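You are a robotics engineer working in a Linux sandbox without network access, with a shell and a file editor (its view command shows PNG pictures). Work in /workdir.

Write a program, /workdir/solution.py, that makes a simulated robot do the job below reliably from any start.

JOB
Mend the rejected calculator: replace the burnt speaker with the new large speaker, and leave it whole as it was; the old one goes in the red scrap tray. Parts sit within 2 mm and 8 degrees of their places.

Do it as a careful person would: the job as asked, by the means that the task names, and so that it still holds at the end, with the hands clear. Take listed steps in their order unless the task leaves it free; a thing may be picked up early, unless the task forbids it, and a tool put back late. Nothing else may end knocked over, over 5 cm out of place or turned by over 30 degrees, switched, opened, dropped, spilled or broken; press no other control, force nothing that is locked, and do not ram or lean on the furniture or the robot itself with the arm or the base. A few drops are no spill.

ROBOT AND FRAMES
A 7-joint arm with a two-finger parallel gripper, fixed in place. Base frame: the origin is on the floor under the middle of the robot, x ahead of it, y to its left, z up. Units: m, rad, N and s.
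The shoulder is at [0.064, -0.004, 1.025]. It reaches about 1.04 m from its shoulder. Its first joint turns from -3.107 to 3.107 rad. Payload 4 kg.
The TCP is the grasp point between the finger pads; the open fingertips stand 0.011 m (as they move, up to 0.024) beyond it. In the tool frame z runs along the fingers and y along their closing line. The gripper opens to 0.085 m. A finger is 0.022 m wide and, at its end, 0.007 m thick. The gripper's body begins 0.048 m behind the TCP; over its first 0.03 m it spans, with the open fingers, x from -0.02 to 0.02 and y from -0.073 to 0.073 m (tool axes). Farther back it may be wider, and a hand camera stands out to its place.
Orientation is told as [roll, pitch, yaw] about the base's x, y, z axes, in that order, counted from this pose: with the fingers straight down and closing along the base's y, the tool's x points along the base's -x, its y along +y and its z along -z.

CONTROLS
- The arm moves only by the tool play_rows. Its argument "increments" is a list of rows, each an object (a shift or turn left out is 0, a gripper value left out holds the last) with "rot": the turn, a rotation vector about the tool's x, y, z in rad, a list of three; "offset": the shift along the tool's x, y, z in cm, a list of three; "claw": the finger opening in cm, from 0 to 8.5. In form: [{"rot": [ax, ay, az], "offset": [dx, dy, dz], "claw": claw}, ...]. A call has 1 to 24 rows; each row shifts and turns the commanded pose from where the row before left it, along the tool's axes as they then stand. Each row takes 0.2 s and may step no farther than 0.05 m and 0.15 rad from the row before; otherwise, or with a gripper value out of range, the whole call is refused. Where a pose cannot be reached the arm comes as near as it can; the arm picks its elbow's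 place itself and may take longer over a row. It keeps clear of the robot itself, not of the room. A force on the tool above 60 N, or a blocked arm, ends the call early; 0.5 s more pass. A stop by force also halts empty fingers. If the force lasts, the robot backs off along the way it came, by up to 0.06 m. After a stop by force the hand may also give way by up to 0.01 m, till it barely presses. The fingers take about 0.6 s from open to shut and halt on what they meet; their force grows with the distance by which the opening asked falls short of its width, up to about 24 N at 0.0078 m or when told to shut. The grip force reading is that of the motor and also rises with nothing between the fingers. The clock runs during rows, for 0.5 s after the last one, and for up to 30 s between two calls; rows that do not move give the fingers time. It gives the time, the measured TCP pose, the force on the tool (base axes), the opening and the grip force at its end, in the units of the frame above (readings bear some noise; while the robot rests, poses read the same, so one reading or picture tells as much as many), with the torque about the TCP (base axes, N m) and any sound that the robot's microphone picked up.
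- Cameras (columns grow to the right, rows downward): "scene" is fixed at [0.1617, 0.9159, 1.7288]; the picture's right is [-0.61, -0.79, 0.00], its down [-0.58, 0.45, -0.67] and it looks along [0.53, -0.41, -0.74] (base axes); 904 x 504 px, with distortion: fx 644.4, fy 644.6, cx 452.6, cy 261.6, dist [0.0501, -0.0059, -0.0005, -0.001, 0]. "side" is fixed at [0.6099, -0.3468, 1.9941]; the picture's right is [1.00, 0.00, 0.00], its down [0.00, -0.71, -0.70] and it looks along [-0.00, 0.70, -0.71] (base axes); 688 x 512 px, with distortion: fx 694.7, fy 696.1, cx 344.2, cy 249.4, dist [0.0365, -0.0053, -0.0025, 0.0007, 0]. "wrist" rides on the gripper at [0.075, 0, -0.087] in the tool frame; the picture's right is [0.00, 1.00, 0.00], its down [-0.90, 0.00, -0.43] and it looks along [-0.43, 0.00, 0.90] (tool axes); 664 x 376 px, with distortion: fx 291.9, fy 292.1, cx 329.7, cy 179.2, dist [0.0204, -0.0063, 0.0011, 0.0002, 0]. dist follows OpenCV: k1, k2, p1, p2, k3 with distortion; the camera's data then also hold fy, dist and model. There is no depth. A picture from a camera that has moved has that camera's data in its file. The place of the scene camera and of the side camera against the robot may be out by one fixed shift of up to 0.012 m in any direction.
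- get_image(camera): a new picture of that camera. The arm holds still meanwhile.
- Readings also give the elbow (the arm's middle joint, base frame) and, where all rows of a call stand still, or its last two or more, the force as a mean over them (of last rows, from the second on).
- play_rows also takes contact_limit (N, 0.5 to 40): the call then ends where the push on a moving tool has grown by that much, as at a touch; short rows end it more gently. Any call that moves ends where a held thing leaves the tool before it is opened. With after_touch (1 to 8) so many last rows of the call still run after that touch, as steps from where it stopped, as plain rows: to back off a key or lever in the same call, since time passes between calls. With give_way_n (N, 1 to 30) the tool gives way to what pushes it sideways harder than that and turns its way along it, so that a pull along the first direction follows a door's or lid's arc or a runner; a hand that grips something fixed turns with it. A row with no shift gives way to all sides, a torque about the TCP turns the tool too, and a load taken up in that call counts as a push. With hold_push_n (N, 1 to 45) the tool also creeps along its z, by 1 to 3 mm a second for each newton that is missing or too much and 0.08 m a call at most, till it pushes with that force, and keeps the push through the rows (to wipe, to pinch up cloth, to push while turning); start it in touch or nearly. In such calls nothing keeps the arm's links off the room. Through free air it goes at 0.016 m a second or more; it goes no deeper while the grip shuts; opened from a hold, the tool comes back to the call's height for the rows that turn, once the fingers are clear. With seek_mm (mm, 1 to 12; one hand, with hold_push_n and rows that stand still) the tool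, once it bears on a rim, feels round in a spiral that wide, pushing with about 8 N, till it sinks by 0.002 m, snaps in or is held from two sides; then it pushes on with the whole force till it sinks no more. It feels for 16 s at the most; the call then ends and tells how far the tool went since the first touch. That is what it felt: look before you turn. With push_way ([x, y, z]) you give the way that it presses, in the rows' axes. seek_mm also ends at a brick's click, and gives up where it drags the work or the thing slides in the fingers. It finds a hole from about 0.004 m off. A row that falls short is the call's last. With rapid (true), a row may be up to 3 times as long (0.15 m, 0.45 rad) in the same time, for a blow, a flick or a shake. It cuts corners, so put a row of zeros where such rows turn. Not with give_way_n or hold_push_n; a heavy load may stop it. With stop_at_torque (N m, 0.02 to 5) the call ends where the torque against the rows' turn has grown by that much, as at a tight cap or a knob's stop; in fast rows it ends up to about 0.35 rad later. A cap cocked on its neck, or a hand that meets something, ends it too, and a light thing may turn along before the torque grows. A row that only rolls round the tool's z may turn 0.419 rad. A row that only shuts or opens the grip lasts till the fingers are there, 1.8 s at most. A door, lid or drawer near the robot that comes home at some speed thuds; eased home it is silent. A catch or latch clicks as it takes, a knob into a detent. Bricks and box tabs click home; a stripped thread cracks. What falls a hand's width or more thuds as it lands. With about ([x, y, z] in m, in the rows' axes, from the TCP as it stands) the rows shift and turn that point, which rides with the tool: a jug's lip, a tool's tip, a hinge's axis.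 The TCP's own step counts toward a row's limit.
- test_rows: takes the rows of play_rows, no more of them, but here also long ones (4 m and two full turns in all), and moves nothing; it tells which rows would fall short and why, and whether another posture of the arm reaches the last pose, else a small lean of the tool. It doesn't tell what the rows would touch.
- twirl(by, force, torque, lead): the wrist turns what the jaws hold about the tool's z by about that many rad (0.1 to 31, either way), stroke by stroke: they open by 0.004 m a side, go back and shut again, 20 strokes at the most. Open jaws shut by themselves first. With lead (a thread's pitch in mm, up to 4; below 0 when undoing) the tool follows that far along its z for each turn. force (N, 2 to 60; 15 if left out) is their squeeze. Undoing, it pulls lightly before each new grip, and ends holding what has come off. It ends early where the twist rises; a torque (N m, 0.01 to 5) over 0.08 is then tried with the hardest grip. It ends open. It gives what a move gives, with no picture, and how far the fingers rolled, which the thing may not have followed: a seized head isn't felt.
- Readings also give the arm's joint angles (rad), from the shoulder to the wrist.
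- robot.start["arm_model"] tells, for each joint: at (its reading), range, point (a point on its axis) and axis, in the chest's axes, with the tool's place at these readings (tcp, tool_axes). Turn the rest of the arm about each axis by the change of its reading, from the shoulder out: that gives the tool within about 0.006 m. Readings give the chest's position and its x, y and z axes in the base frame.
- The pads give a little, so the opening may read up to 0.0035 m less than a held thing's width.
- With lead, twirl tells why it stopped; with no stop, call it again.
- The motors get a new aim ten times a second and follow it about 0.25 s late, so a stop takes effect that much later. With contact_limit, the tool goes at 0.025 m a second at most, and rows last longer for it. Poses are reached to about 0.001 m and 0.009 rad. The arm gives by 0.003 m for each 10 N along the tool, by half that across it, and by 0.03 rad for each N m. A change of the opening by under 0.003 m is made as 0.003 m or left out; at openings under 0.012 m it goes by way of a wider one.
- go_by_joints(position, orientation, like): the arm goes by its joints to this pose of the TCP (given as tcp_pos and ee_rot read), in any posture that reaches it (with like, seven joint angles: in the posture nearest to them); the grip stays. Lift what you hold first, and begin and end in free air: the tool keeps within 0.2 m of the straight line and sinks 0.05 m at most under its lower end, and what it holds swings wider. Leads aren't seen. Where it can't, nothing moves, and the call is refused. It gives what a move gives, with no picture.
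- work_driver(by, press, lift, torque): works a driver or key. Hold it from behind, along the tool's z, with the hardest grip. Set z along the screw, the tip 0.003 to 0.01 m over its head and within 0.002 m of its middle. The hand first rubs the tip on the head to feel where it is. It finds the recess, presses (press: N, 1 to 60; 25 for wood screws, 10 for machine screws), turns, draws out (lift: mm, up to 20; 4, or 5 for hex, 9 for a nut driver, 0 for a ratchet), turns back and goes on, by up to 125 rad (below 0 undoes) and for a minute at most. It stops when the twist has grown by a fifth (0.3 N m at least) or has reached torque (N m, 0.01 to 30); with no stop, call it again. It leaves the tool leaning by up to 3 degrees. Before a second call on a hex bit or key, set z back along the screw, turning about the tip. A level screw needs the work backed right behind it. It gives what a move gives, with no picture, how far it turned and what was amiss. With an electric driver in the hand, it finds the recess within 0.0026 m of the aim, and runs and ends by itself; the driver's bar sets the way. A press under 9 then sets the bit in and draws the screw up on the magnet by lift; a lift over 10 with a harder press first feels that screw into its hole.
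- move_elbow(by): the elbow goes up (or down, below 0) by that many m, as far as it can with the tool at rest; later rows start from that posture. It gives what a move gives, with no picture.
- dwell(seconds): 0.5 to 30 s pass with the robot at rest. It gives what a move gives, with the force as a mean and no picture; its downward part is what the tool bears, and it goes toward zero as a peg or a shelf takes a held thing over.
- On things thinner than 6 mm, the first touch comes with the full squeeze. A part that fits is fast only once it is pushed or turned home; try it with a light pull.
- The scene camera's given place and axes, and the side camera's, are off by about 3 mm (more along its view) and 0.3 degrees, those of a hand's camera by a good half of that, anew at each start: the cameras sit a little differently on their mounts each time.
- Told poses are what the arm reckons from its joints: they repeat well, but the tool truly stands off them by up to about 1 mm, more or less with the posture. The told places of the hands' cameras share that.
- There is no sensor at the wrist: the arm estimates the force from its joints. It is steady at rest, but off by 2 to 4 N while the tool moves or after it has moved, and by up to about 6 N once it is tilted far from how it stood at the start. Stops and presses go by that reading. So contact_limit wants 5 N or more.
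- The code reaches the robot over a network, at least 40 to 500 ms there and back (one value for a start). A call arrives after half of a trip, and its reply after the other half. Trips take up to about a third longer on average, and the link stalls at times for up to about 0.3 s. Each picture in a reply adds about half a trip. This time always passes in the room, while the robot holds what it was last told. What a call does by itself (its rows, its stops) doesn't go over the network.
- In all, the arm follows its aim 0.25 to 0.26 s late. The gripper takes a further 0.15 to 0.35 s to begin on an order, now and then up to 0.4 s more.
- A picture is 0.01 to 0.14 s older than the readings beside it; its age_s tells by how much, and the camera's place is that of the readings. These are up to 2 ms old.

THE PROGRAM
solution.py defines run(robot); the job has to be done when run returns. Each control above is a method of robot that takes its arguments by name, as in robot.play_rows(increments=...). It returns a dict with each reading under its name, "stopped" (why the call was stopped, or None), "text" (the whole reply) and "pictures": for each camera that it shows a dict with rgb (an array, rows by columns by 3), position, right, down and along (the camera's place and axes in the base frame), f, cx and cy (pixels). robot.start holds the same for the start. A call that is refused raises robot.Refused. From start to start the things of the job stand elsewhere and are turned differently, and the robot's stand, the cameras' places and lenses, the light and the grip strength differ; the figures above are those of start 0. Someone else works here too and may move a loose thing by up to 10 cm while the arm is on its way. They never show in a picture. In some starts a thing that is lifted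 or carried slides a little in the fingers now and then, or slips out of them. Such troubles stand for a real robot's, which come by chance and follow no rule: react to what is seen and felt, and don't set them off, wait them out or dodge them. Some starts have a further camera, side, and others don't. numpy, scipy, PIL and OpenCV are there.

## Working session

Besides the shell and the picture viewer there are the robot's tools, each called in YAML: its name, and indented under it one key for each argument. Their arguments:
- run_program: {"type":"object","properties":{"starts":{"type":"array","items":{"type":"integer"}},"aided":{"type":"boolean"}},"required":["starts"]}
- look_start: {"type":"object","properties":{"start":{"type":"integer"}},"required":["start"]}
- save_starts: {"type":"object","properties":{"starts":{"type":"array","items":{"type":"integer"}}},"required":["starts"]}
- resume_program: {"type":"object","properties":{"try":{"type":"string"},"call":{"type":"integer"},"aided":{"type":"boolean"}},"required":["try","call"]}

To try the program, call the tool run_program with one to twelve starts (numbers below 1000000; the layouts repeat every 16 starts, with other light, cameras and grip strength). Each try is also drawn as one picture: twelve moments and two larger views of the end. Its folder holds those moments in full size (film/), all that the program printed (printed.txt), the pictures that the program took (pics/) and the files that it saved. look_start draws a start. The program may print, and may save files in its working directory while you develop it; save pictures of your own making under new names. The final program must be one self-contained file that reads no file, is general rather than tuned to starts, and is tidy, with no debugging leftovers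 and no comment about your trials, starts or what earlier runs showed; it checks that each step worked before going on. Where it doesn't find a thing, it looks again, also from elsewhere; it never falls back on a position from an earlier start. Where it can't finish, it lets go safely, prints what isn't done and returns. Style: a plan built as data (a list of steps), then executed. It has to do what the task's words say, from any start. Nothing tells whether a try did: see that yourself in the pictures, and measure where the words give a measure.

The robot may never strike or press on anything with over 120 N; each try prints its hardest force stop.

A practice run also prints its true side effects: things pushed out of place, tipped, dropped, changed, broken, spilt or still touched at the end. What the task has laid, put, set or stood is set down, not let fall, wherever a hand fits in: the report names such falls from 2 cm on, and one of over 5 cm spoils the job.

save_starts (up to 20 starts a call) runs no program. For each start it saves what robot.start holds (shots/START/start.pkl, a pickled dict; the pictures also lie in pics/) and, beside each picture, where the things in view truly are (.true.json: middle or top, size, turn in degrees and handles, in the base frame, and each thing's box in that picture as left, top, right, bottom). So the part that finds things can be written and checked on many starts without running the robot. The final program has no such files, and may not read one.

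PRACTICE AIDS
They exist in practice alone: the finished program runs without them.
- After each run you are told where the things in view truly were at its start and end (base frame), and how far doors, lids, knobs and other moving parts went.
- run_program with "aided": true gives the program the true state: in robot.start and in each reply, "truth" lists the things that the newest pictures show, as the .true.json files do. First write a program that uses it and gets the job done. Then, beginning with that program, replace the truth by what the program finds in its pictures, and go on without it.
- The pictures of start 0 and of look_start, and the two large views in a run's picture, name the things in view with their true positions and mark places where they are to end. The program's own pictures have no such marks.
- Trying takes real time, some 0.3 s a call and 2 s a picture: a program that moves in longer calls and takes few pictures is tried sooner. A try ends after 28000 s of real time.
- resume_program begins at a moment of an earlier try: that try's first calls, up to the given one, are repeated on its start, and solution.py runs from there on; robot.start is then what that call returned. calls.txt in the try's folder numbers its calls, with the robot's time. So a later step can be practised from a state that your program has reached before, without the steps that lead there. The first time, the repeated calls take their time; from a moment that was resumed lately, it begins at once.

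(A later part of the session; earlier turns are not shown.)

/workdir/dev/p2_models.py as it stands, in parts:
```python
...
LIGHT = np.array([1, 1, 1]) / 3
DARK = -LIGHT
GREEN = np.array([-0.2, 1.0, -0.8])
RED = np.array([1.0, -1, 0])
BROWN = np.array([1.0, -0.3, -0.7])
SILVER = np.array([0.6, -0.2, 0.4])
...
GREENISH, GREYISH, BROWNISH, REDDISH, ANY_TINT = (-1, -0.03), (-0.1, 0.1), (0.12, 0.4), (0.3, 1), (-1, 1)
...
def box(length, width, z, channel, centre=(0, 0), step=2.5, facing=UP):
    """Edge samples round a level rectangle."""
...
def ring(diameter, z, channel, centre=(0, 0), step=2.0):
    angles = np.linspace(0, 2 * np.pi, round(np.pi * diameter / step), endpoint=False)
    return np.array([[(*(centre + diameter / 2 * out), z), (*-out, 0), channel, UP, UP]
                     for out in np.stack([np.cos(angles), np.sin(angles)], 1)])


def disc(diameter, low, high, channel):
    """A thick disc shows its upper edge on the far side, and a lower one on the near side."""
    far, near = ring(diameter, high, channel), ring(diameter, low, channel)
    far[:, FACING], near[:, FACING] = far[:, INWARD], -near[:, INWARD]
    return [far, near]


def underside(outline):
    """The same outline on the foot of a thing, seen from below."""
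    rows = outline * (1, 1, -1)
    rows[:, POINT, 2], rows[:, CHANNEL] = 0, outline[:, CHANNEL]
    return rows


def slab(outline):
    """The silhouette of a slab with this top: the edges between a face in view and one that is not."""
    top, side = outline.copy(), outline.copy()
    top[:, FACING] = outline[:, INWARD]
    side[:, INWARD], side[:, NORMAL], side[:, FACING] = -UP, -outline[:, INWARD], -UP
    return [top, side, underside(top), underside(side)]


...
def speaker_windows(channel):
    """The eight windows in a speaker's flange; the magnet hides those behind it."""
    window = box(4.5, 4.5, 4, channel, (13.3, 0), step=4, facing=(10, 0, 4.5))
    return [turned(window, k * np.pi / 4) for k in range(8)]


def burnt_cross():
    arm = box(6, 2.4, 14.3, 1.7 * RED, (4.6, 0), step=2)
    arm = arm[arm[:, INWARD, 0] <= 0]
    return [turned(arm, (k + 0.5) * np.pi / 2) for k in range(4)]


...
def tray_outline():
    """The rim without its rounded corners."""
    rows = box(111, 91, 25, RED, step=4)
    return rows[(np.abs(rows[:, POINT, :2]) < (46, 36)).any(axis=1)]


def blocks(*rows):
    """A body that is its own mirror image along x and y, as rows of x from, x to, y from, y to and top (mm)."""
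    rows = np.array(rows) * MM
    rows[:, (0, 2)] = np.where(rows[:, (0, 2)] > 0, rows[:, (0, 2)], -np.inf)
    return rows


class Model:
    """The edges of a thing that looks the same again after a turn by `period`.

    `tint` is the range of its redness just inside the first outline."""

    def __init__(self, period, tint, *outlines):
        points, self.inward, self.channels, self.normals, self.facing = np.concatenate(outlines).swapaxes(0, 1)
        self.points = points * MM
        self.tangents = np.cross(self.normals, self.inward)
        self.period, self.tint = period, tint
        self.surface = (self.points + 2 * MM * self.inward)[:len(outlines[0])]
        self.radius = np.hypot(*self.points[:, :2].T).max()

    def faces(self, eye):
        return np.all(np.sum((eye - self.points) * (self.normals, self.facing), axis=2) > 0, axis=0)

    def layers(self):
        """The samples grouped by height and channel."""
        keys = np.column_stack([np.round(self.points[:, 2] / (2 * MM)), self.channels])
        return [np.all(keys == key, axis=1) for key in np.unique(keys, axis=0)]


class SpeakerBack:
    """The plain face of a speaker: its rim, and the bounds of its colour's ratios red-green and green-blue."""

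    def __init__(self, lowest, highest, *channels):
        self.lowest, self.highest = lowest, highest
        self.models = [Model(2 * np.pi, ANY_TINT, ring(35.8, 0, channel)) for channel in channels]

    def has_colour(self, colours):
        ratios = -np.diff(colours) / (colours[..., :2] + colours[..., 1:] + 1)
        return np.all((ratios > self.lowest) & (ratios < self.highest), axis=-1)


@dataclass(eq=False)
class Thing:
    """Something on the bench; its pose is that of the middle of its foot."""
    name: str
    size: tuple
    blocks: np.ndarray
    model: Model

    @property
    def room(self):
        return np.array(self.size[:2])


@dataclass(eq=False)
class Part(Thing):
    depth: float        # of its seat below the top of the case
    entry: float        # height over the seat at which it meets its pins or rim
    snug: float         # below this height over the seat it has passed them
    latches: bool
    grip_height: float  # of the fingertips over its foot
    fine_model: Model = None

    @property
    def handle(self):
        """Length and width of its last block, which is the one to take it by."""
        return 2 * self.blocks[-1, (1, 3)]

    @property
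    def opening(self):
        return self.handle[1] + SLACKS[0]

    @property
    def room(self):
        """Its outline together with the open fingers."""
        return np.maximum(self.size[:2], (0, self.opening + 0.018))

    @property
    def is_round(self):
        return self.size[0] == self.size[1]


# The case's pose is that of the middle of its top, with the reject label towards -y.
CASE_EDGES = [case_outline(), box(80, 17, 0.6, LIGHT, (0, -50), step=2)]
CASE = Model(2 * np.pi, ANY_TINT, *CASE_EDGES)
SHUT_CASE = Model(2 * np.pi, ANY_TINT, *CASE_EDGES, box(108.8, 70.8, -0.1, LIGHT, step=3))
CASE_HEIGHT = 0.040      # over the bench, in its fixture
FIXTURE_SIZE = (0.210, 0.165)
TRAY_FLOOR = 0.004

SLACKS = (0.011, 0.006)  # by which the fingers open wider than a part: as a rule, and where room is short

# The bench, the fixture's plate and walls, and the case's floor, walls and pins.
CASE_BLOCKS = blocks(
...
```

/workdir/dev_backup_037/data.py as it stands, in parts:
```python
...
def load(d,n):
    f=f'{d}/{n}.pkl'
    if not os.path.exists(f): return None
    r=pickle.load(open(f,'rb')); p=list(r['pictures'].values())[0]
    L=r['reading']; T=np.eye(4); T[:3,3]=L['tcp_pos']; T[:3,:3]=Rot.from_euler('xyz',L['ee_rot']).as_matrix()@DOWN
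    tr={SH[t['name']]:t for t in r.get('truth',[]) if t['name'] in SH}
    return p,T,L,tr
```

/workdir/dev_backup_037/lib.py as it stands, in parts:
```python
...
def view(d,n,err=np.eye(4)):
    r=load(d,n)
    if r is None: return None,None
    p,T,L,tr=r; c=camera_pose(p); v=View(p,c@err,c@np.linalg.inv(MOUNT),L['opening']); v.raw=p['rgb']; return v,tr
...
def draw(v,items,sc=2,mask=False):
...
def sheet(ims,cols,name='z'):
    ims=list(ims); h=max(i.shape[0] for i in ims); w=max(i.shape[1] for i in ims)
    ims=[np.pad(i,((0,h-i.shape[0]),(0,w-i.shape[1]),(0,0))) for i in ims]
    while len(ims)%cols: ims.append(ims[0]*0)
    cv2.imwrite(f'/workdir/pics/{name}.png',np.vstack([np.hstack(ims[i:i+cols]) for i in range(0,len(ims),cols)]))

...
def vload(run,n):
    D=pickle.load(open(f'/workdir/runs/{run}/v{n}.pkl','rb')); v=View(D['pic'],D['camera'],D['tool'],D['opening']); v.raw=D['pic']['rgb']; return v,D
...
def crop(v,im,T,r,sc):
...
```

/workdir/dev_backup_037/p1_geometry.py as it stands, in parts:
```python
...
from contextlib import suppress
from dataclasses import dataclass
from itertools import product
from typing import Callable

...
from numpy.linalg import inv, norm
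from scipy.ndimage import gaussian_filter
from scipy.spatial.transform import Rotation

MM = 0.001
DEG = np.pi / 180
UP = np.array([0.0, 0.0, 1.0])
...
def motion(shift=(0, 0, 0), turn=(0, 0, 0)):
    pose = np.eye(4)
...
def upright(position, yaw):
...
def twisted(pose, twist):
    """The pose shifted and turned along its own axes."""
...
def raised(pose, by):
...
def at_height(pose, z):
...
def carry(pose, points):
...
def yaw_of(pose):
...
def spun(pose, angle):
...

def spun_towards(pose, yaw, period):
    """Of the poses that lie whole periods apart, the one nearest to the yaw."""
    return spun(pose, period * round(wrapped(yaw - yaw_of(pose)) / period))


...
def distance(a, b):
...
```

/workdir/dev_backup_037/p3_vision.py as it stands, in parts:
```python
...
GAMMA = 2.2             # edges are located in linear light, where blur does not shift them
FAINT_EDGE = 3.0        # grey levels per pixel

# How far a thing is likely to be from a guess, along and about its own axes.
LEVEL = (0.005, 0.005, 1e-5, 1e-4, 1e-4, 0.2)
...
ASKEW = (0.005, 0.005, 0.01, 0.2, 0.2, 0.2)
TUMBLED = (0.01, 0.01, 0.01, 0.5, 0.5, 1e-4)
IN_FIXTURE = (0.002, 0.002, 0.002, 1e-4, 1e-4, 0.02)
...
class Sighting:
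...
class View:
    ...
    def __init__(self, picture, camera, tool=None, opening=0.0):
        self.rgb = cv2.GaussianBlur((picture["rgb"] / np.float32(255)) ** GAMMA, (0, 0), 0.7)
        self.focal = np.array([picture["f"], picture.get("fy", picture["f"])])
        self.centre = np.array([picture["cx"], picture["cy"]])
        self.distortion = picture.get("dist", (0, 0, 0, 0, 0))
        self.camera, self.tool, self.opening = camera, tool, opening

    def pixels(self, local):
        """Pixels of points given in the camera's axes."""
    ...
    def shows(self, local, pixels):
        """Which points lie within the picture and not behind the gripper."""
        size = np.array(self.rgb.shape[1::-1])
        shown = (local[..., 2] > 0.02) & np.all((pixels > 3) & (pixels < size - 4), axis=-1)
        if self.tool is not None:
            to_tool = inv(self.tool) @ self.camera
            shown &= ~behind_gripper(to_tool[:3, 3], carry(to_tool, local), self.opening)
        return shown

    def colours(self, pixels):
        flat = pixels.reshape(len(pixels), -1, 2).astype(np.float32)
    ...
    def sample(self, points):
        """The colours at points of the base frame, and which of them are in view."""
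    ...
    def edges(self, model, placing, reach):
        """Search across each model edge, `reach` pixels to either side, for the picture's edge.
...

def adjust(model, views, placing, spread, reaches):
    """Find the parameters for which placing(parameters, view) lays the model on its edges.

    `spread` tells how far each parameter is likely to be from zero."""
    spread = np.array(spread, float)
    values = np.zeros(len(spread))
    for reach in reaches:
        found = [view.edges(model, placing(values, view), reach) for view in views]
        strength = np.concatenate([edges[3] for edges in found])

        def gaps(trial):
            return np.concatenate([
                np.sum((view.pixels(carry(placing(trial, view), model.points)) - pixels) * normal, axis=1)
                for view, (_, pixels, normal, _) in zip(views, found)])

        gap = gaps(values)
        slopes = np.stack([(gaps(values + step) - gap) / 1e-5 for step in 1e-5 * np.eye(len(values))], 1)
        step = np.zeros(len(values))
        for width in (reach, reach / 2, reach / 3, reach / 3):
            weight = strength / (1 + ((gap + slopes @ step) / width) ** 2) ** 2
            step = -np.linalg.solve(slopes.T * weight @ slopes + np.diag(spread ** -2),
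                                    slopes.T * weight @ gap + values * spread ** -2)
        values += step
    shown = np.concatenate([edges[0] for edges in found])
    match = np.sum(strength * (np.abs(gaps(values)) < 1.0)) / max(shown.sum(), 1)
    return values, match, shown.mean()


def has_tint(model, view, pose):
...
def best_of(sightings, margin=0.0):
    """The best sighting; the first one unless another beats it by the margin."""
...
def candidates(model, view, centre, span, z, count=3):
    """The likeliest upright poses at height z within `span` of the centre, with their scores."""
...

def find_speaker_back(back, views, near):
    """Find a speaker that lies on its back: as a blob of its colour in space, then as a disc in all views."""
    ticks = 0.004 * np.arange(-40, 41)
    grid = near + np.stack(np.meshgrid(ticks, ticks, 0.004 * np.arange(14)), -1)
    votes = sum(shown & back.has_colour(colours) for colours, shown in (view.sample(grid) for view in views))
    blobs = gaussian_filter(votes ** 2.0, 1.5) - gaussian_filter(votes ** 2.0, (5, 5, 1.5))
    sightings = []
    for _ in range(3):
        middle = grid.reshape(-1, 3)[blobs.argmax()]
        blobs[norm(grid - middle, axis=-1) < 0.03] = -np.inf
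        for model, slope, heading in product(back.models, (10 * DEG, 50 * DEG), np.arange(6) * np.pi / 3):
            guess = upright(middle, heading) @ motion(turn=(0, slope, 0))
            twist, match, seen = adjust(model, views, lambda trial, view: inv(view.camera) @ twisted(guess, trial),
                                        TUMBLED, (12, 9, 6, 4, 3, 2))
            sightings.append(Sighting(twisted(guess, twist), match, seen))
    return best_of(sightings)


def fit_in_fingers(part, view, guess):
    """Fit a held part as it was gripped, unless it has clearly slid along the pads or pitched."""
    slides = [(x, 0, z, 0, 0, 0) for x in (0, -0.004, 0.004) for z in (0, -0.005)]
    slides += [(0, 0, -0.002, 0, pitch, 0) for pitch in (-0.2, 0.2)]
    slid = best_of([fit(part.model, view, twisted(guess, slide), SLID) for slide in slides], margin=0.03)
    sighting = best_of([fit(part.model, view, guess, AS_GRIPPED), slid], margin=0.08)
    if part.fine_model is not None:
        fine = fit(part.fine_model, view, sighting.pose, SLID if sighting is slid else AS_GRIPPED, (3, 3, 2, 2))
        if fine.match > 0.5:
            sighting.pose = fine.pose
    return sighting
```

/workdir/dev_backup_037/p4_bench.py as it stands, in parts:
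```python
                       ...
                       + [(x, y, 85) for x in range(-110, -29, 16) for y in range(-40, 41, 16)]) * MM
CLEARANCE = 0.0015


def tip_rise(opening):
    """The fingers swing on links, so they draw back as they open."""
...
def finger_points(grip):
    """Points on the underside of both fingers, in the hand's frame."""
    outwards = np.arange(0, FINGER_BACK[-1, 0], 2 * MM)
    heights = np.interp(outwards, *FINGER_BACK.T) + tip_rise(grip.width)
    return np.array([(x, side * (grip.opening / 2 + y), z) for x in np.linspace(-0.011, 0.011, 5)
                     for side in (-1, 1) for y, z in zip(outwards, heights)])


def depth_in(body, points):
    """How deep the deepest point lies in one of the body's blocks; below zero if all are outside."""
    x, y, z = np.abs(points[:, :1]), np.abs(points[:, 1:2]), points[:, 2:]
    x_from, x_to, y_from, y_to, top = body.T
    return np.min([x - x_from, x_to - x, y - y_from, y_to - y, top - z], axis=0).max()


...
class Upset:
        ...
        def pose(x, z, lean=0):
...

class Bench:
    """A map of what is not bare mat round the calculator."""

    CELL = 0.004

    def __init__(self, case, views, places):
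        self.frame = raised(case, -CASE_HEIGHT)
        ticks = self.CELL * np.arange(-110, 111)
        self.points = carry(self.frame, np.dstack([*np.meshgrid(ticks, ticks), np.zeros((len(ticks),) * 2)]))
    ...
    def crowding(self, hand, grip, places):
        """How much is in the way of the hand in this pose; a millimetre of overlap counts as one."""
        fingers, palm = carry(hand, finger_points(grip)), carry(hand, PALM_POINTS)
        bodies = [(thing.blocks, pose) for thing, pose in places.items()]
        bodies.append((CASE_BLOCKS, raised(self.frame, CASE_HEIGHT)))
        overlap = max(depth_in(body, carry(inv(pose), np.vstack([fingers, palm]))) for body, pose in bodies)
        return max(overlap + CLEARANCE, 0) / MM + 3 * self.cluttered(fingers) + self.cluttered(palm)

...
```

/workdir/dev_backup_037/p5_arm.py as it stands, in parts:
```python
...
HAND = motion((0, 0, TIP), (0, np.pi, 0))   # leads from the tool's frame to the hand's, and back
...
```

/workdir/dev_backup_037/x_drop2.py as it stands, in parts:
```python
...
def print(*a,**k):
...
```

```bash
cd /workdir; python3 - <<'E'
def edit(p, *pairs):
    s=open(p).read()
    for a,b in pairs:
        if isinstance(a,tuple):
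            i=s.index(a[0]); j=s.index(a[1],i) if a[1] else len(s); s=s[:i]+b+s[j:]
        else:
            assert s.count(a)==1,(p,a,s.count(a)); s=s.replace(a,b)
    open(p,'w').write(s)

edit('dev/p1_geometry.py',
("from dataclasses import dataclass\n","from dataclasses import dataclass\nfrom functools import cached_property\n"),
("from scipy.ndimage import gaussian_filter\n","from scipy.ndimage import gaussian_filter\nfrom scipy.optimize import differential_evolution\n"),
("def spun_towards(",'''def tilt_of(pose):
    return np.arccos(np.clip(pose[2, 2], -1, 1))


def levelled(pose):
    return upright(pose[:3, 3], yaw_of(pose))


def spun_towards('''))

edit('dev/p2_models.py',
("class Model:",'''def depths_in(body, points):
    """How deep each point lies in one of the body's blocks; below zero if it is outside."""
    x, y, z = np.abs(points[..., :1]), np.abs(points[..., 1:2]), points[..., 2:]
    x_from, x_to, y_from, y_to, top = body.T
    return np.min([x - x_from, x_to - x, y - y_from, y_to - y, top - z], axis=0).max(axis=-1)


class Model:'''),
(("class SpeakerBack:","@dataclass(eq=False)\nclass Thing"),""),
("""    fine_model: Model = None
""","""    wholes: list        # models that serve however it lies
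    fine_model: Model = None
"""),
("""        return self.size[0] == self.size[1]
""","""        return self.size[0] == self.size[1]

    @cached_property
    def points(self):
        \"\"\"Points all through it.\"\"\"
        ticks = [np.linspace(0, extent, round(extent / (1.5 * MM)) + 1) for extent in self.size]
        grid = np.stack(np.meshgrid(*ticks), -1).reshape(-1, 3) - np.multiply(self.size, (0.5, 0.5, 0))
        radial = grid * UP + np.outer(norm(grid[:, :2], axis=1), (1, 0, 0))
        return grid[depths_in(self.blocks, radial if self.is_round else grid) > -0.1 * MM]
"""),
(("# The bench, the fixture's plate",None),'''# The bench, the fixture's plate and walls, the case's floor, ledge and walls, and its posts and pins.
CASE_BLOCKS = blocks(
    (0, 900, 0, 900, -40), (0, 100, 0, 75, -35), (76, 88, 0, 40, -7), (0, 50, 63, 76, -7),
    (0, 75, 0, 63, -30), (52, 75, 0, 63, -4), (0, 75, 33, 63, -4), (55, 75, 0, 63, 0), (0, 75, 36, 63, 0),
    (24, 33, 0, 4.5, -26), (26.5, 30.5, 0, 2, -16), (38.5, 47.5, 0, 4.5, -14), (41, 45, 0, 2, -6))
SPEAKER_BLOCKS = blocks((0, 18, 0, 18, 4), (0, 9, 0, 9, 14))

HATCH_EDGES = box(108.8, 70.8, 3.9, LIGHT), box(49, 11, 16, LIGHT, step=6)
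BOARD_RIM = box(97.9, 35.6, 2.2, GREEN)
BOARD_CHIPS = [box(31.8, 15.6, 10, SILVER, step=4), *(box(10.6, 8.4, 3, -GREEN, (x, 0), step=4) for x in (-27, 27))]
BOARD_HOLES = [ring(5.3, 2.5, -GREEN, (x, 0)) for x in (-43.1, 43.1)]
RETAINER_RIM = box(68.1, 27.8, 10.3, LIGHT, step=2)
RETAINER_HOLES = [ring(20.2, 10.5, DARK), *(ring(5, 10.7, DARK, (x, 0), step=1) for x in (-28.5, 28.5))]
BURNT_TOP = [ring(17.8, 14, BROWN, step=1.5), *burnt_cross(), *speaker_windows(DARK)]
NEW_TOP = [ring(17.6, 14, SILVER), *speaker_windows(-GREEN)]

TRAY = Thing(
    "scrap tray", (0.110, 0.090, 0.025), blocks((0, 55, 0, 45, 4), (50, 56, 0, 46, 25), (0, 56, 40, 46, 25)),
    Model(np.pi, REDDISH, tray_outline()))
HATCH = Part(
    "hatch", (0.109, 0.071, 0.016), blocks((0, 55, 0, 36, 4), (0, 25, 0, 6, 16)),
    Model(np.pi, GREYISH, *HATCH_EDGES),
    depth=0.004, entry=0.004, snug=0.0017, latches=True, grip_height=0.0048,
    wholes=[Model(np.pi, GREYISH, *slab(HATCH_EDGES[0]), HATCH_EDGES[1])])
BOARD = Part(
    "voice board", (0.098, 0.036, 0.010), blocks((0, 49, 0, 18, 3), (0, 16, 0, 8, 10)),
    Model(np.pi, GREENISH, BOARD_RIM, *BOARD_CHIPS, *BOARD_HOLES,
          *(box(3.1, 3.9, 2.6, BROWN, (x, y), step=4) for x in range(-30, 31, 6) for y in (-14.1, 14.1))),
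    depth=0.014, entry=0.008, snug=0.0038, latches=True, grip_height=0.0038,
    wholes=[Model(np.pi, GREENISH, *slab(BOARD_RIM), *BOARD_CHIPS, *BOARD_HOLES, *map(underside, BOARD_HOLES))])
RETAINER = Part(
    "retainer", (0.068, 0.028, 0.010), blocks((0, 34, 0, 14, 10)),
    Model(np.pi, GREYISH, RETAINER_RIM, *RETAINER_HOLES),
    depth=0.026, entry=0.010, snug=0.0038, latches=True, grip_height=0.0023,
    wholes=[Model(np.pi, GREYISH, *slab(RETAINER_RIM), *RETAINER_HOLES, *map(underside, RETAINER_HOLES))],
    fine_model=Model(np.pi, ANY_TINT, *RETAINER_HOLES[1:]))
BURNT_SPEAKER = Part(
    "burnt speaker", (0.036, 0.036, 0.014), SPEAKER_BLOCKS,
    Model(np.pi / 2, BROWNISH, *BURNT_TOP),
    depth=0.030, entry=0.005, snug=0.0015, latches=False, grip_height=0.0048,
    wholes=[Model(np.pi / 2, (0.05, 0.35), *slab(ring(35.8, 3.9, channel)), *BURNT_TOP) for channel in (BROWN, -RED)])
NEW_SPEAKER = Part(
    "new speaker", (0.036, 0.036, 0.014), SPEAKER_BLOCKS,
    Model(np.pi / 4, GREENISH, *disc(35.8, 3, 3.8, GREEN), *NEW_TOP),
    depth=0.030, entry=0.005, snug=0.0015, latches=False, grip_height=0.0048,
    wholes=[Model(np.pi / 4, GREENISH, *slab(ring(35.8, 3.9, GREEN)), *NEW_TOP)],
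    fine_model=Model(np.pi / 4, ANY_TINT, ring(35.8, 3.9, GREEN), *speaker_windows(-GREEN)))

# The lowest and highest ratios red-green and green-blue of a speaker's flange.
FLANGE_COLOURS = {BURNT_SPEAKER: ((0.05, 0.07), (0.3, 0.25)), NEW_SPEAKER: ((-1, 0.14), (-0.3, 0.5))}


'''))

edit('dev/p3_vision.py',
("TUMBLED = (0.01, 0.01, 0.01, 0.5, 0.5, 1e-4)","TUMBLED = (0.01, 0.01, 0.01, 0.5, 0.5, 0.3)"),
("""    @property
    def plausible(self):""","""    @property
    def evidence(self):
        \"\"\"For comparing attitudes that show different shares of the edges.\"\"\"
        return self.seen * (self.match - 0.4)

    @property
    def plausible(self):"""),
("""        self.camera, self.tool, self.opening = camera, tool, opening
""","""        self.camera, self.tool, self.opening = camera, tool, opening
        self.case = None        # its pose, if what it hides is to be left out
"""),
("and not behind the gripper.","and not behind the gripper or the case."),
("""        return shown

    def colours""","""        if self.case is not None:
            to_case = inv(self.case) @ self.camera
            shown[shown] = ~behind_case(to_case[:3, 3], carry(to_case, local[shown]))
        return shown

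    def colours"""),
("def adjust(",'''def behind_case(eye, points):
    """Which points (the case's frame) it or its fixture hides from the eye."""
    rays = (eye - points) / (eye - points)[:, 2:]
    return np.any([depths_in(CASE_BLOCKS, points + rise * MM * rays) > 0 for rise in (5, 9, 14, 20, 28)], axis=0)


def adjust('''),
(("def find_speaker_back(","def fit_in_fingers("),'''def colour_blobs(bounds, views, near):
    """The likeliest places in space of a speaker-sized thing of this colour."""
    ticks = 0.004 * np.arange(-40, 41)
    grid = near + np.stack(np.meshgrid(ticks, ticks, 0.004 * np.arange(14)), -1)
    votes = 0
    for colours, shown in (view.sample(grid) for view in views):
        ratios = -np.diff(colours) / (colours[..., :2] + colours[..., 1:] + 1)
        votes += shown & np.all((ratios > bounds[0]) & (ratios < bounds[1]), axis=-1)
    blobs = gaussian_filter(votes ** 2.0, 1.5) - gaussian_filter(votes ** 2.0, (5, 5, 1.5))
    for _ in range(3):
        middle = grid.reshape(-1, 3)[blobs.argmax()]
        blobs[norm(grid - middle, axis=-1) < 0.03] = -np.inf
        yield motion(middle)


def oblongs(part, views, near):
    """The likeliest places of outlines like the part's top or its long side."""
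    for width in part.size[1:]:
        model = Model(np.pi, ANY_TINT, box(part.size[0] / MM, width / MM, 5, part.model.channels[0]))
        found = [candidate for view, rise in product(views, (-0.005, 0.015))
                 for candidate in candidates(model, view, near, 0.16, near[2] + rise)]
        yield from (pose for _, pose in sorted(found, key=lambda candidate: -candidate[0])[:5])


def fit_tumbled(part, views, middle):
    """Fit the part, in whatever attitude, to the views that show the place of its middle."""
    def refined(model, guess, reaches):
        twist, match, seen = adjust(model, views, lambda trial, view: inv(view.camera) @ twisted(guess, trial),
                                    TUMBLED, reaches)
        return Sighting(twisted(guess, twist), match, seen), model

    views = [view for view in views if view.sample(middle[None, None, :3, 3])[1].all()]
    if len(views) < 2:
        return Sighting(middle, 0, 0)
    headings = np.linspace(0, 2 * np.pi, 6 if part.is_round else 2, endpoint=False)
    guesses = [spun(middle, heading) @ motion(turn=(roll * DEG, 0, 0)) @ motion(-0.003 * UP)
               for heading, roll in product(headings, (5, 50, 90, 130, 175))]
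    rough = [refined(model, guess, (12, 8, 5, 3)) for model, guess in product(part.wholes, guesses)]
    rough.sort(key=lambda found: -found[0].evidence)
    fine = [refined(model, sighting.pose, (6, 4, 3, 2, 2)) for sighting, model in rough[:4]]
    sighting, model = max(fine, key=lambda found: found[0].evidence)
    sighting.match *= np.mean([has_tint(model, view, sighting.pose) for view in views]) >= 0.5
    return sighting


def find_tumbled(part, views, near, hints):
    """The best sighting of a part that lies anyhow, near a point or at one of the hinted poses."""
    places = colour_blobs(FLANGE_COLOURS[part], views, near) if part.is_round else oblongs(part, views[:2], near)
    return max((fit_tumbled(part, views, place) for place in (*places, *hints)), key=lambda sighting: sighting.match)


'''))
E
cat > dev/u6.py <<'E'
exec(open('/workdir/dev/lib.py').read())
import time
S=pickle.load(open('/workdir/dev/tumbleset.pkl','rb')); SEEDS=pickle.load(open('/workdir/dev/seeds.pkl','rb'))
PART={p.name:p for p in (HATCH,BOARD,RETAINER,BURNT_SPEAKER,NEW_SPEAKER)}
def load_case(i):
    run,n,name,t=S[i]; VD=[vload(run,m) for m in range(n-4,n+1)]; views=[v for v,_ in VD]; D=VD[0][1]; part=PART[name]
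    near=at_height(views[0].tool@HAND,D['case'][2,3]-0.032)
    for v in views: v.case=D['case']
    return part,views,D,near,t
if len(sys.argv)>1:
 for i in eval(sys.argv[1]):
    part,views,D,near,t=load_case(i); t0=time.time()
    s=find_tumbled(part,views,near[:3,3],[raised(levelled(p),0.003) for p in SEEDS[i][0][:3]])
    tilt=tilt_of(s.pose)/DEG
    d=t and np.round((carry(s.pose,part.size[2]/2*UP)-t['centre'])*1e3).astype(int)
    ok=t and norm(d)<4 and abs(tilt-t['tilt'])<12
    print(i,part.name[:3],f'm{s.match:.2f} s{s.seen:.2f} {tilt:.0f}/{t and t["tilt"]}','' if ok else d,f'{time.time()-t0:.0f}s',end=' | ',flush=True)
E
(python3 dev/u6.py '[0,1,2,4,14,22,27,28,38,39,45,47,49,51]' > /tmp/a.txt &  python3 dev/u6.py 'range(52,69)' > /tmp/b.txt; wait); cat /tmp/a.txt /tmp/b.txt
```

```text
0 bur m0.82 s0.17 131/131  15s | 1 bur m0.78 s0.06 100/180 [-191  141   18] 16s | 2 new m0.61 s0.19 131/131  6s | 4 bur m0.85 s0.17 170/180  19s | 14 bur m0.86 s0.17 171/180  8s | 22 new m0.89 s0.20 129/130  8s | 27 voi m0.93 s0.24 167/None None 8s | 28 voi m0.95 s0.20 179/180  7s | 38 bur m0.88 s0.17 132/131  14s | 39 new m0.76 s0.19 131/131  6s | 45 bur m0.66 s0.14 174/180  13s | 47 new m0.87 s0.19 171/178  6s | 49 bur m0.69 s0.17 170/180  14s | 51 bur m0.69 s0.40 39/39  14s | 52 new m0.77 s0.20 130/None None 8s | 53 voi m0.51 s0.31 49/None None 8s | 54 ret m0.71 s0.30 40/38  7s | 55 new m0.88 s0.18 170/180  7s | 56 new m0.80 s0.20 123/131  6s | 57 new m0.71 s0.30 13/12  5s | 58 new m0.82 s0.20 130/131  8s | 59 new m0.74 s0.18 129/130  7s | 60 new m0.48 s0.10 106/54 [-12   7  -8] 6s | 61 new m0.90 s0.20 124/130  7s | 62 new m0.89 s0.20 170/180  7s | 63 new m0.84 s0.20 130/131  8s | 64 new m0.98 s0.15 172/180  7s | 65 new m0.88 s0.20 130/131  7s | 66 ret m0.64 s0.12 120/90 [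  18 -162  -17] 8s | 67 new m0.57 s0.14 107/45 [-277  207  -16] 5s | 68 new m0.72 s0.38 60/61  7s | 
```

```bash
cd /workdir; cat > dev/edit.py <<'E'
def edit(p, *pairs):
    p='/workdir/dev/'+p; s=open(p).read()
    for a,b in pairs:
        if isinstance(a,tuple):
            assert s.count(a[0])==1,(p,a[0],s.count(a[0]))
            i=s.index(a[0]); j=s.index(a[1],i) if a[1] else len(s); s=s[:i]+b+s[j:]
        else:
            assert s.count(a)==1,(p,a,s.count(a)); s=s.replace(a,b)
    open(p,'w').write(s)
E
python3 - <<'E'
exec(open('/workdir/dev/edit.py').read())
edit('p3_vision.py',
("return Sighting(twisted(guess, twist), match, seen), model","return Sighting(twisted(guess, twist), match, seen / ONE_SIDE), model"),
("    return max((fit_tumbled(part, views, place) for place in (*places, *hints)), key=lambda sighting: sighting.match)","    return best_of([fit_tumbled(part, views, place) for place in (*places, *hints)])"),
("FAINT_EDGE = 3.0        # grey levels per pixel\n","FAINT_EDGE = 3.0        # grey levels per pixel\nONE_SIDE = 0.4          # the share of a whole model's edges that faces one way\n"))
E
(python3 dev/u6.py '[1,45,49,53]' > /tmp/a.txt &  python3 dev/u6.py '[60,66,67,2,57]' > /tmp/b.txt; wait); cat /tmp/a.txt /tmp/b.txt
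cat > dev/u7.py <<'E'
exec(open('/workdir/dev/u6.py').read())
ims=[]
for i in (53,60,67,66):
    part,views,D,near,t=load_case(i)
    s=find_tumbled(part,views,near[:3,3],[raised(levelled(p),0.003) for p in SEEDS[i][0][:3]])
    P=motion(t['centre']) if t else s.pose
    for v in (views[0],views[1],views[3],views[4]): ims.append(crop(v,draw(v,[(part.wholes[0],s.pose)],3),P,150,3))
sheet(ims,4)
E
python3 dev/u7.py
```

```text
1 bur m0.76 s0.44 169/180 [-1  0  4] 14s | 45 bur m0.66 s0.35 174/180  14s | 49 bur m0.69 s0.44 170/180  14s | 53 voi m0.51 s0.78 49/None None 7s | 60 new m0.46 s0.49 165/54 [-291  213  -22] 6s | 66 ret m0.53 s0.78 91/90  8s | 67 new m0.55 s0.37 126/45 [-6  3 -9] 5s | 2 new m0.61 s0.47 131/131  5s | 57 new m0.71 s0.76 13/12  5s | 
```

View /workdir/pics/z.png

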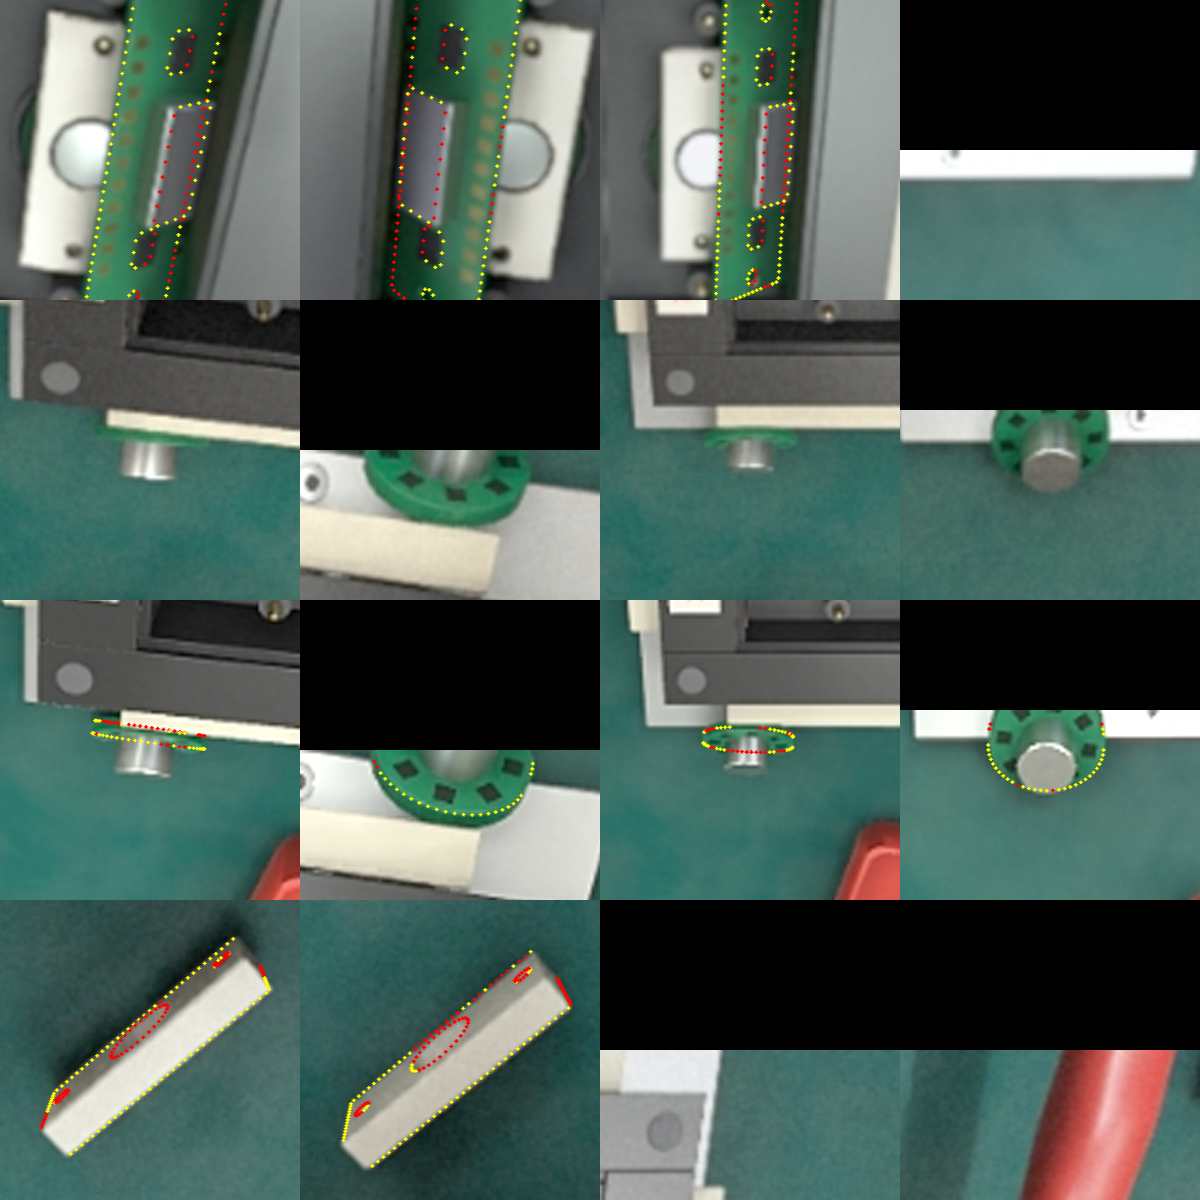

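```bash
cd /workdir; python3 - <<'E'
exec(open('/workdir/dev/edit.py').read())
edit('p1_geometry.py',
("""def levelled(pose):
    return upright(pose[:3, 3], yaw_of(pose))""","""def levelled(pose):
    \"\"\"The upright pose whose x has the same heading.\"\"\"
    return upright(pose[:3, 3], np.arctan2(pose[1, 0], pose[0, 0]))"""))
edit('p2_models.py',
("*slab(RETAINER_RIM), *RETAINER_HOLES, *map(underside, RETAINER_HOLES))]","*slab(RETAINER_RIM), RETAINER_HOLES[0], underside(RETAINER_HOLES[0]))]"))
edit('p3_vision.py',
(("def find_tumbled(","def fit_in_fingers("),'''def find_tumbled(part, views, near, hints):
    """Sightings of a part that lies anyhow, near a point or at a hinted pose: the best first, one for each place."""
    places = colour_blobs(FLANGE_COLOURS[part], views, near) if part.is_round else oblongs(part, views[:3], near)
    sightings = sorted((fit_tumbled(part, views, place) for place in (*places, *hints)), key=lambda found: -found.score)
    return [sighting for index, sighting in enumerate(sightings)
            if all(distance(sighting.pose, better.pose) > 0.015 for better in sightings[:index])]


'''),
("    guesses = [spun(middle, heading) @ motion(turn=(roll * DEG, 0, 0)) @ motion(-0.003 * UP)\n","    guesses = [spun(levelled(middle), heading) @ motion(turn=(roll * DEG, 0, 0)) @ motion(-0.003 * UP)\n"))
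edit('p4_bench.py',
("CLEARANCE = 0.0015\n","PAD_WIDTH = 0.022\nCLEARANCE = 0.0015\nDOUBT = 0.002           # about the place of a tumbled part\n"),
(("def depth_in(","class Bench:"),'''@dataclass
class Grip:
    """A way to take a part. Only a plain one serves to put it in."""
    hand: np.ndarray    # in the part's frame
    width: float
    opening: float
    oddness: float
    plain: bool = False


def plain_grips(part):
    """By the middle of the handle: as the part lies, then from other sides and less widely open."""
    width, middle = part.handle[1], (part.grip_height - tip_rise(part.handle[1])) * UP
    return [Grip(upright(middle, turn), width, width + slack,
                 0.5 * (slack < SLACKS[0]) + 0.4 * (turn > 0 and not part.is_round), plain=True)
            for turn, slack in product(np.arange(0, 2 * np.pi, part.model.period), SLACKS)]


def pinch(part, tips):
    """The grip on what lies between the pads, with the fingertips at this pose in the part's frame.

    It is the odder the less it bites, the more the part flares out beyond the pads, and the farther
    the two contacts are from facing each other."""
    points = carry(inv(tips), part.points)
    within = np.minimum(PAD_WIDTH / 2 - np.abs(points[:, 0]), points[:, 2])
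    if within.max() <= DOUBT:
        return Grip(tips, 0, 0, 50 - within.max() / MM)
    firm, touched, loose = (points[within > margin] for margin in (DOUBT, 0, -DOUBT))
    left, right = (touched[y < y.min() + MM][:, ::2] for y in (touched[:, 1], -touched[:, 1]))
    skew = norm(np.maximum(0, np.maximum(left.min(axis=0) - right.max(axis=0), right.min(axis=0) - left.max(axis=0))))
    width, span = np.ptp(touched[:, 1]), np.ptp(loose[:, 1])
    flare = (span - np.ptp(firm[:, 1])) / (2 * DOUBT)
    bite = np.prod(np.minimum(np.ptp(firm[:, ::2], axis=0), (0.018, 0.008))) / MM ** 2
    hand = tips @ motion((0, loose[:, 1].min() + span / 2, -tip_rise(width)))
    return Grip(hand, width, max(span + SLACKS[1], 0.013), 1.5 * flare + skew / 0.008 + 100 / (bite + 10))


@dataclass
class Upset:
    """A way to turn a part: take it, stand it on a free spot, and drag it on from there before letting it go."""
    grips: list
    standing: np.ndarray    # the hand's pose on the spot
    drag: tuple = (0, 0, 0)
    tilt: float = 0         # of the parts that it serves for


def somersault(tilt, width, sides, take_at, stand_at, drag=(0, 0)):
    """An upset about the line between the fingers, for a part that rests in the open.

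    Places are x and z (mm) and the hand's lean (degrees); where room is short, it takes the part without leaning."""
    def pose(x, z, lean=0):
        return motion((x * MM, 0, z * MM), (0, lean * DEG, 0))

    width *= MM
    grips = [Grip(upright((0, 0, 0), 2 * np.pi * side / sides) @ pose(*take_at[:3 - odd]) @ motion(-tip_rise(width) * UP),
                  width, width + slack, odd + 0.5 * (slack < SLACKS[0]))
             for side, odd, slack in product(range(sides), (0, 1), SLACKS)]
    return Upset(grips, pose(*stand_at), pose(*drag)[:3, 3], tilt * DEG)


SPEAKER_UPSETS = [somersault(180, 36, sides=8, take_at=(0, 4.5, -20), stand_at=(0, 12, 30)),
                  somersault(131, 36, sides=1, take_at=(0, 8, -20), stand_at=(0, 12, 58))]
UPSETS = {BURNT_SPEAKER: SPEAKER_UPSETS, NEW_SPEAKER: SPEAKER_UPSETS, HATCH: [],
          RETAINER: [somersault(180, 68, sides=2, take_at=(0, 4.5, -20), stand_at=(0, 12, 58)),
                     somersault(90, 68, sides=2, take_at=(0, 10, -20), stand_at=(0, 12, 58))],
          BOARD: [somersault(180, 36, sides=2, take_at=(-33, 2.5, 0), stand_at=(-55, 82, 85), drag=(45, -12))]}


def footing(part, pose):
    """The upright frame under a tumbled part, with y along the line that somersaults turn it about."""
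    x, y, _ = pose[:3, 0] if part is BOARD else -pose[:3, 2]
    return upright((*pose[:2, 3], carry(pose, part.points)[:, 2].min()), np.arctan2(y, x))


def righting(part, grip):
    """The upset that leans the hand so as to bring the top of a pinched part upwards."""
    x, y, z = inv(grip.hand)[:3, 2]
    heading = np.arctan2(y, x)
    lean = min(np.arccos(z), (30 + 25 * np.cos(heading) ** 2) * DEG)
    hand = motion(turn=lean * np.array([np.sin(heading), -np.cos(heading), 0]))
    return Upset([grip], raised(hand, -carry(hand @ inv(grip.hand), part.points)[:, 2].min()))


'''),
("overlap = max(depth_in(body, carry(inv(pose), np.vstack([fingers, palm]))) for body, pose in bodies)",
 "overlap = max(depths_in(body, carry(inv(pose), np.vstack([fingers, palm]))).max() for body, pose in bodies)"),
("for x in np.linspace(-0.011, 0.011, 5)","for x in PAD_WIDTH * np.linspace(-0.5, 0.5, 5)"))
E
sed -n '/def shut_on/,$p' dev/p5_arm.py; grep -n "left the tool" -r runs/03*/log.txt | head -3
```

```text
    def shut_on(self, part, grip, pose):
        """The pads centre the part and square it up, but leave it free to slide and pitch."""
        self.set_fingers(0.0)
        if not -0.0035 < self.reading["opening"] - grip.width < 0.002:
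            self.set_fingers(grip.opening)
            raise Retry(f"the fingers did not close on the {part.name}")
        held = inv(self.pose) @ pose
        turn = wrapped(-yaw_of(grip.hand), part.model.period)
        self.part, self.grip = part, grip
        self.held = spun(motion(held[:3, 3] * (1, 0, 1), lean_of(held) * (0, 1, 0)), turn)


runs/031_start5/log.txt:149: 94  117.4    arm (-254.0,-14.0,-3.9 y-89.8 l0.2,0.1) lag 0.0 F[-2.3  0.1  0.4] op 0.0 q7 -0.45 dev 0.11  stopped in row 3: the held thing left the tool; the commanded pose is now the measured one
runs/031_start5/log.txt:150: 94  117.4 EXC Retry stopped in row 3: the held thing left the tool; the commanded pose is now the measured one
runs/031_start7/log.txt:149: 95  123.6    arm (-248.9,-13.9,-4.9 y-90.2 l4.0,1.9) lag 0.0 F[0.9 0.7 0.1] op 0.0 q7 -0.32 dev 0.07  stopped in row 3: the held thing left the tool; the commanded pose is now the measured one
```

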